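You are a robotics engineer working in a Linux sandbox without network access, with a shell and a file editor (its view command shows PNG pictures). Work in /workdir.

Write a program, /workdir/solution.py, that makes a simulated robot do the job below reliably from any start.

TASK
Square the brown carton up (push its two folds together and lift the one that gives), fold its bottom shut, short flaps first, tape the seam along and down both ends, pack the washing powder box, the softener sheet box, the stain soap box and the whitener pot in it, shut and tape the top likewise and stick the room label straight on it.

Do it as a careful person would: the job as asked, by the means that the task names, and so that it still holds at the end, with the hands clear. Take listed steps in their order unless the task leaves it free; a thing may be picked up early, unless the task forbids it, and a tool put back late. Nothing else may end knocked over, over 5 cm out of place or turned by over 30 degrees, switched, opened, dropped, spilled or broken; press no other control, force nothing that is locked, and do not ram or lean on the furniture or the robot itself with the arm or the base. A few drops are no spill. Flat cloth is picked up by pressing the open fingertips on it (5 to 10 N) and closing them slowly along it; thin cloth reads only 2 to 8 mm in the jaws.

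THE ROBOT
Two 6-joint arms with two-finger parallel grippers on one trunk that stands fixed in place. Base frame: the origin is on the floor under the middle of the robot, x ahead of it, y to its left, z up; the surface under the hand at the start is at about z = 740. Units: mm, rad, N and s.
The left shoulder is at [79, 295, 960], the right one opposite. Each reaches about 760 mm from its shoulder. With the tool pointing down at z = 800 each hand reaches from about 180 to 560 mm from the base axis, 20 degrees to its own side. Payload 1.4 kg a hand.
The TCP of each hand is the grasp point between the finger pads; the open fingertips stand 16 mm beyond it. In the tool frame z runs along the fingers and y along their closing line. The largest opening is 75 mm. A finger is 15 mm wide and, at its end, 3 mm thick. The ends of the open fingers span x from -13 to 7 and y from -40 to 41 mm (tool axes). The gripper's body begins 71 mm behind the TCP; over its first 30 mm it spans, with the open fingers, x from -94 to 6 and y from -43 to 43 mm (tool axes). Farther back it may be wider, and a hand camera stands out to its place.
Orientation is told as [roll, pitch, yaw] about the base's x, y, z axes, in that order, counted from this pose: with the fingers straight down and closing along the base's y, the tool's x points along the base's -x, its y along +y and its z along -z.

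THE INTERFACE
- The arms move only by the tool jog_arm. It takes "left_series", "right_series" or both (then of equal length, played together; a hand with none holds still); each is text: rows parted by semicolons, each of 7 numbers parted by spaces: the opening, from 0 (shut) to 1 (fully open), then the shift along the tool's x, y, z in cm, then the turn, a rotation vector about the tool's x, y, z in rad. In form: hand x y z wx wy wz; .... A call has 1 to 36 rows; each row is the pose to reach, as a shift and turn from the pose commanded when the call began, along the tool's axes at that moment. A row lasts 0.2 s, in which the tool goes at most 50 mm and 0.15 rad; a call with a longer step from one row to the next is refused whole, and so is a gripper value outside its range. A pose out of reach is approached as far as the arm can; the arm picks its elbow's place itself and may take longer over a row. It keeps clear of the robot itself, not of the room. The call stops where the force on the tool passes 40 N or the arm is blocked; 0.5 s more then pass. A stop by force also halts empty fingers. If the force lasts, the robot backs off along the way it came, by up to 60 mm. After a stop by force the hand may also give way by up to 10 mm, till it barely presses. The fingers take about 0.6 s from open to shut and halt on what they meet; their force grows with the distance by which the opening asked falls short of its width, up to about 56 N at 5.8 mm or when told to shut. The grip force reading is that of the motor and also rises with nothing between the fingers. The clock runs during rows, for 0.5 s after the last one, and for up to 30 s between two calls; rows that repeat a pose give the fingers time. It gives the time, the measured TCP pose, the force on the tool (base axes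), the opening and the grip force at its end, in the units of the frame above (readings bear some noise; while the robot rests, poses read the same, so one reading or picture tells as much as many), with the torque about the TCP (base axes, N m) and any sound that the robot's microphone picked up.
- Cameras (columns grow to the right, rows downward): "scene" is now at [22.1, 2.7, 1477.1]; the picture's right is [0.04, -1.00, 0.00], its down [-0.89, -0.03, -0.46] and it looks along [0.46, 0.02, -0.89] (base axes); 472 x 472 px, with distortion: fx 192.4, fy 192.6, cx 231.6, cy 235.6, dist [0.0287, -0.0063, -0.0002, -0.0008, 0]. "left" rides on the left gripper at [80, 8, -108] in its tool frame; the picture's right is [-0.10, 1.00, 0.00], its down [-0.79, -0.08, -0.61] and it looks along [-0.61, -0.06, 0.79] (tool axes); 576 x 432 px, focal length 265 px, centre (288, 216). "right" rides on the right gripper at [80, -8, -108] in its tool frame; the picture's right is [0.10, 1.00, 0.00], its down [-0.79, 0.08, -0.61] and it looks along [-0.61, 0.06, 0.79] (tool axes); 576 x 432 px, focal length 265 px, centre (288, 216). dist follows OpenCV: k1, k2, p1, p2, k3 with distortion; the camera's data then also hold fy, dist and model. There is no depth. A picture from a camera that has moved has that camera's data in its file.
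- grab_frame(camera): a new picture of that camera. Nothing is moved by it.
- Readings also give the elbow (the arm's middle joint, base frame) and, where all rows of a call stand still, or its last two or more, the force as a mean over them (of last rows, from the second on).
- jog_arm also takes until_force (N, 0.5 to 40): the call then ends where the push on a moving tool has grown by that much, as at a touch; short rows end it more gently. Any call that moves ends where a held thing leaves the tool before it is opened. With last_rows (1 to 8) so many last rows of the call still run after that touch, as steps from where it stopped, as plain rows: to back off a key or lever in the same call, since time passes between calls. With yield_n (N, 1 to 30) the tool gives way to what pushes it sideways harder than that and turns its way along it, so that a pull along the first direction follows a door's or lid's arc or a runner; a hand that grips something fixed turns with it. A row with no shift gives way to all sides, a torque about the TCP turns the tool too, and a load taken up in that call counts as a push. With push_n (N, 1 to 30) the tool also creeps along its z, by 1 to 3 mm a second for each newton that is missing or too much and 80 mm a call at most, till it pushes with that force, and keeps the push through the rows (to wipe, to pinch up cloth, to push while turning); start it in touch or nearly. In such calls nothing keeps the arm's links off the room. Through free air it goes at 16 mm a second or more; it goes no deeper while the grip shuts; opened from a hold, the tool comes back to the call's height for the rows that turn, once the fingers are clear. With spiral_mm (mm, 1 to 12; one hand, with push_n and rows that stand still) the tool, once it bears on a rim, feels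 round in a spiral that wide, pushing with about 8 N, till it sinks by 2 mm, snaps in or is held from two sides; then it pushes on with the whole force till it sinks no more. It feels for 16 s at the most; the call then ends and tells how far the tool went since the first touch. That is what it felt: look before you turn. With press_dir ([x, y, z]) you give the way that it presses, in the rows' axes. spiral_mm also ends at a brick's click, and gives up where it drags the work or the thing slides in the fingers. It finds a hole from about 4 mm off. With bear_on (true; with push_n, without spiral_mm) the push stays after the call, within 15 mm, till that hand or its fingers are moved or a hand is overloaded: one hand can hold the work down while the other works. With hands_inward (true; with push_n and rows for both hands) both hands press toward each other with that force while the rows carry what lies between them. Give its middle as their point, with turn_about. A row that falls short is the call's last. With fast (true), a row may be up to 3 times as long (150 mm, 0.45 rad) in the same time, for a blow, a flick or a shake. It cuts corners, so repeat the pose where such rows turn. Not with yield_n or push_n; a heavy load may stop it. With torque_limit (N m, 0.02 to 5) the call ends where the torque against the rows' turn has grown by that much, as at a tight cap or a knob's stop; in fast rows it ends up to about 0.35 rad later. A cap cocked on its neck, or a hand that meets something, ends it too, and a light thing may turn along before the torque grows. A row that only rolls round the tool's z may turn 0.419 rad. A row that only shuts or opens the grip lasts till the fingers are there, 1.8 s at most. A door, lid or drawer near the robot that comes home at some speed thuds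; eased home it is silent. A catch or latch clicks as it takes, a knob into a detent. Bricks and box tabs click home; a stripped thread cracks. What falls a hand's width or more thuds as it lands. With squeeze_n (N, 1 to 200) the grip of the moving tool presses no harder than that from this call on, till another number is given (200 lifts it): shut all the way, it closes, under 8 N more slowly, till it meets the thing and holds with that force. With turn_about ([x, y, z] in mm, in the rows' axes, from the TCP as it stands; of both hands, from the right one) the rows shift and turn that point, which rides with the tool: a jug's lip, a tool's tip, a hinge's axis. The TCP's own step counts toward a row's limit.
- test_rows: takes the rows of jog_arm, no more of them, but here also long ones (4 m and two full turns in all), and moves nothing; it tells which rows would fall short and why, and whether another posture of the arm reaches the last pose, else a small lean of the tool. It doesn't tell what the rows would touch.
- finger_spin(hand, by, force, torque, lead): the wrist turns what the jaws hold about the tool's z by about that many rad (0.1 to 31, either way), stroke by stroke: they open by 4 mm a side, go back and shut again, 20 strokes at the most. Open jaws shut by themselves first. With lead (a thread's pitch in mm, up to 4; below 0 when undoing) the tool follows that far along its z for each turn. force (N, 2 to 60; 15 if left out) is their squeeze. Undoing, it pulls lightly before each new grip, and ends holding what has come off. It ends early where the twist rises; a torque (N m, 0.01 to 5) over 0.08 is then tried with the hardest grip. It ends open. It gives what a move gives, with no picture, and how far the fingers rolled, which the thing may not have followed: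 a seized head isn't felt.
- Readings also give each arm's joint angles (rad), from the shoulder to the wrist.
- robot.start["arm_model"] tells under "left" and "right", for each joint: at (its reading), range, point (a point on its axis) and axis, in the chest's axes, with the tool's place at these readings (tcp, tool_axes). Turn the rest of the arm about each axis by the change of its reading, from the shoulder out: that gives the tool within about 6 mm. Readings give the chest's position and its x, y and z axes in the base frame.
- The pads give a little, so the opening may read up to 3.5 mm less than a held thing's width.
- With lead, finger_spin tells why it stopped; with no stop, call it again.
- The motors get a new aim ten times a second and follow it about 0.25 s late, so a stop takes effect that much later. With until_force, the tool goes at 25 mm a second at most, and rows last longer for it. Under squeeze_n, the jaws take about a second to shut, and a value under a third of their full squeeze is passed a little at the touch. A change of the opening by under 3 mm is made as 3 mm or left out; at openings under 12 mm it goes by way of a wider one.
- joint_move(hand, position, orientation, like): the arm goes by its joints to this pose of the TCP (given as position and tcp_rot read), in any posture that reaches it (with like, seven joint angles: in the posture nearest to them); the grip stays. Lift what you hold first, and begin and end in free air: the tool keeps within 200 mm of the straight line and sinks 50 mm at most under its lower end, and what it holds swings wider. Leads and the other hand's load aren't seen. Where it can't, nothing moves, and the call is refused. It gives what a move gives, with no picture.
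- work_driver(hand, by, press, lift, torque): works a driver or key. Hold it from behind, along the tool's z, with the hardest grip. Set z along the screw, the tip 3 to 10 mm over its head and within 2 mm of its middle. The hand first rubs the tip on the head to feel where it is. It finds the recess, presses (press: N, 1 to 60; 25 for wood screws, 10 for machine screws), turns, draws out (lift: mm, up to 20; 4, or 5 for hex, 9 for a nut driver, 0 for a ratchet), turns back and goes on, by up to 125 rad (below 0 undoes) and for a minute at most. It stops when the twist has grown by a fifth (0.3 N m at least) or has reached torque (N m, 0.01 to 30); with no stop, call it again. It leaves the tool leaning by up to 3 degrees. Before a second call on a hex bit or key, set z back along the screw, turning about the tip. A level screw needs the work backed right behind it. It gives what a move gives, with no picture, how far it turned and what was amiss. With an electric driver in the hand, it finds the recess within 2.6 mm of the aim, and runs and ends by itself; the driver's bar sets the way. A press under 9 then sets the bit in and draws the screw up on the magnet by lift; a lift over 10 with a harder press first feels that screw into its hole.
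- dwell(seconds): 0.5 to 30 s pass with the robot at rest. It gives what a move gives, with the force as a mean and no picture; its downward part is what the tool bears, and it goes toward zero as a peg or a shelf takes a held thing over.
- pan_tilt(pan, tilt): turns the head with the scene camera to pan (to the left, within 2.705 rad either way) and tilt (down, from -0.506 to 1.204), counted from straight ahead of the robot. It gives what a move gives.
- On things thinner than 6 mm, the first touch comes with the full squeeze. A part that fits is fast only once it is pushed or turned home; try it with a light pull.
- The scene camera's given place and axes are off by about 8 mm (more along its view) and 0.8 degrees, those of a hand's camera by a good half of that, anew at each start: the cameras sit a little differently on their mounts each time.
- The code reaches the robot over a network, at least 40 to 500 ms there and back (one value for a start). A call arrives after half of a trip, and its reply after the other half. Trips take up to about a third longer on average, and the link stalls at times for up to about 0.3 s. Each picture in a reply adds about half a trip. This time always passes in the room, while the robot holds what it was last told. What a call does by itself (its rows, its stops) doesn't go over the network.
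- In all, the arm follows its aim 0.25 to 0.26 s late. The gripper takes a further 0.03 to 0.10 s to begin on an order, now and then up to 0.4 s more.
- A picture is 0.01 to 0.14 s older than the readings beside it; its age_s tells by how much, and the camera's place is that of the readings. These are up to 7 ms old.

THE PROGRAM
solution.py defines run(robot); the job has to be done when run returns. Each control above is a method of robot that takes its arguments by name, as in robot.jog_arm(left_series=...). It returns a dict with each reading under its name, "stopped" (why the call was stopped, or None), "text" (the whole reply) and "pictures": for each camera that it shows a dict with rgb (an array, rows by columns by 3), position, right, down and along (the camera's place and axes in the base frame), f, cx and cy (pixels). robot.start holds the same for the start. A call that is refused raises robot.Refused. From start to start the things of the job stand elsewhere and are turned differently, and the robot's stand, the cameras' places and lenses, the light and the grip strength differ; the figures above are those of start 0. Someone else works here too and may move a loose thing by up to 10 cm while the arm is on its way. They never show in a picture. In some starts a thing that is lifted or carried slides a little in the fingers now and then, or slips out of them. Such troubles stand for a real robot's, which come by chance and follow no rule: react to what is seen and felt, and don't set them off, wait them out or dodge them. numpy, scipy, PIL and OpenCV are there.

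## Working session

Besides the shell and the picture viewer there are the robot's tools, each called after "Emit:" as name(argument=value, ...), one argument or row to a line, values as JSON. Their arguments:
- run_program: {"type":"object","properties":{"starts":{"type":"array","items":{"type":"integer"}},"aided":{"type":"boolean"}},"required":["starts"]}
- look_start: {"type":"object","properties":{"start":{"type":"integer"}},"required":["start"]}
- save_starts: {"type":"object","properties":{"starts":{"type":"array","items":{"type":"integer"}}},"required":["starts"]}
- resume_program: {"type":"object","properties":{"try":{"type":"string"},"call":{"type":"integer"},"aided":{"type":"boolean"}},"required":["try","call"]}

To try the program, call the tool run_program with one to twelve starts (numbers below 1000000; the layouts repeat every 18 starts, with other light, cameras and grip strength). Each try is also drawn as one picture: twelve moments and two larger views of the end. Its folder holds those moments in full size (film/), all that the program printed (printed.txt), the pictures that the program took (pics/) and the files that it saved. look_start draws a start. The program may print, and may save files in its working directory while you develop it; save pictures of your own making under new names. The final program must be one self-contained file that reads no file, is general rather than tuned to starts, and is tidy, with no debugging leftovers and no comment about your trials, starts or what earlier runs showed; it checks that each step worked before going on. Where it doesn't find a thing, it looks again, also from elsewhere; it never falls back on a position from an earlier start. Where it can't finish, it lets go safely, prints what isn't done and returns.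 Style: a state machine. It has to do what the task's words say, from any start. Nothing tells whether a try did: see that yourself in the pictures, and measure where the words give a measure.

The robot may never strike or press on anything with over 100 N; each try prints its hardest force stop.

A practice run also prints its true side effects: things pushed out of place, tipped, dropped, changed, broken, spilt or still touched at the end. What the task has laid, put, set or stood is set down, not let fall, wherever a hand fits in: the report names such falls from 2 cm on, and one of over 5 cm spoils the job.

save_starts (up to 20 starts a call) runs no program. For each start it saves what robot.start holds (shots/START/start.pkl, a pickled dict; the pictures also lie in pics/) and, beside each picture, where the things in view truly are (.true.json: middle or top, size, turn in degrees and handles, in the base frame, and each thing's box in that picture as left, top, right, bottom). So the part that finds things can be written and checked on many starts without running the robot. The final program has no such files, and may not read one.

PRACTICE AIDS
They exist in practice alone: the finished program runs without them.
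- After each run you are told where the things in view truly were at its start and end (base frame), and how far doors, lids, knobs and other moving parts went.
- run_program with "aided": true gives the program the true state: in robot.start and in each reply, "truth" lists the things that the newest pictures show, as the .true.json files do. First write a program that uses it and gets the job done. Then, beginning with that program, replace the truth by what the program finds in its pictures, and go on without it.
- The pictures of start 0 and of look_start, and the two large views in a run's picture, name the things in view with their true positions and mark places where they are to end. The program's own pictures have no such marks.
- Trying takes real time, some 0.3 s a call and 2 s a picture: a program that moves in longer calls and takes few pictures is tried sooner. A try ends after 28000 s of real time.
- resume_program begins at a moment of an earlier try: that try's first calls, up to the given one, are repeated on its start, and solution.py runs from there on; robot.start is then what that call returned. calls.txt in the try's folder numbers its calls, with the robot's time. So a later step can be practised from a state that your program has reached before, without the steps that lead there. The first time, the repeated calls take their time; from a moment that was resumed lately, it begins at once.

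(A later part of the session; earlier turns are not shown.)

```bash
cd /workdir && ls runs/165_start178 && cat > tmp/chk183.py <<'E'
import glob,cv2,numpy as np
ims=[]
for s in (183,175,172):
    r='/workdir/runs/165_start%d'%s
    calls=[l.split() for l in open(r+'/calls.txt')]; grabs=[int(c[0]) for c in calls if c[-1]=='grab_frame']
    pics=sorted(glob.glob(r+'/pics/*.png'),key=lambda s:int(s.split('/')[-1].split('_')[0]))[3:]
    gaps=np.diff(grabs); pick=None
    for i in range(2,len(gaps)):
        if gaps[i-2]>=28 and gaps[i-1]>=24 and 17<=gaps[i]<=24 and 'right' in pics[i-2]: pick=i+1; break
    sc=[p for p in pics[pick-2:pick+4] if 'scene' in p][:4]
    row=[]
    for f in sc:
        c=cv2.resize(cv2.imread(f)[140:300,160:320],None,fx=2.2,fy=2.2,interpolation=cv2.INTER_CUBIC)
        cv2.putText(c,'%d %s'%(s,f.split('/')[-1]),(4,16),0,.5,(0,0,255),2); row.append(c)
    while len(row)<4: row.append(row[0]*0)
    ims.append(np.hstack(row))
cv2.imwrite('/workdir/tmp/o2.png',np.vstack(ims))
E
python tmp/chk183.py; grep -nE "open\(|truth|pickle|imwrite|np\.save|np\.load" solution.py | head
```

```text
calls.txt
film
film.png
pics
printed.txt
solution.py
```

View /workdir/tmp/o2.png

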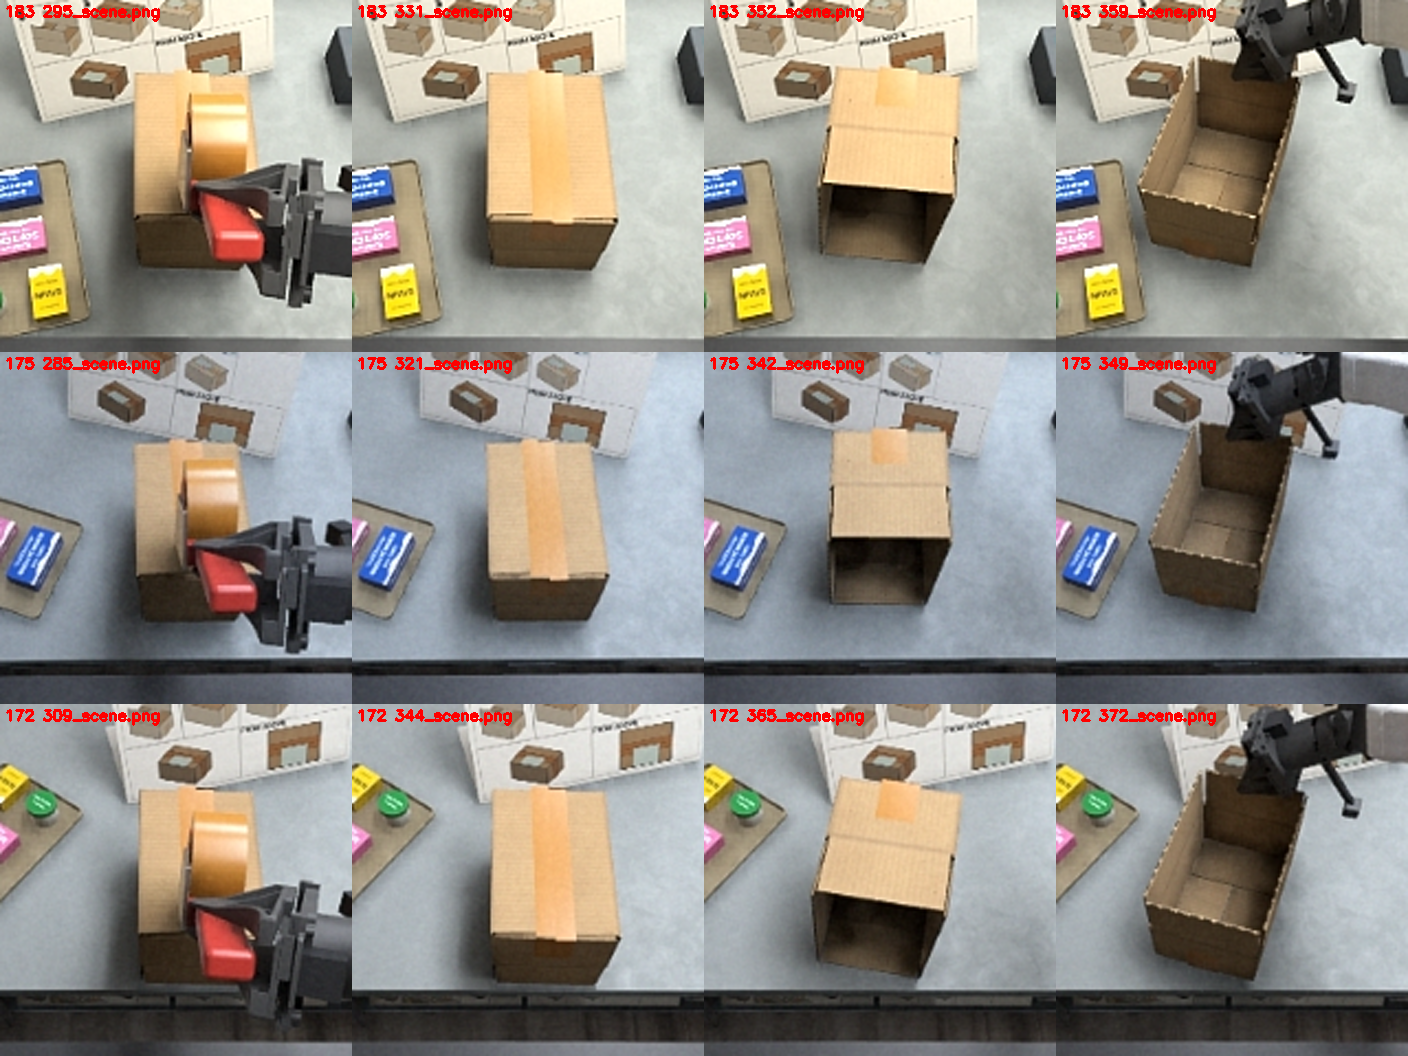

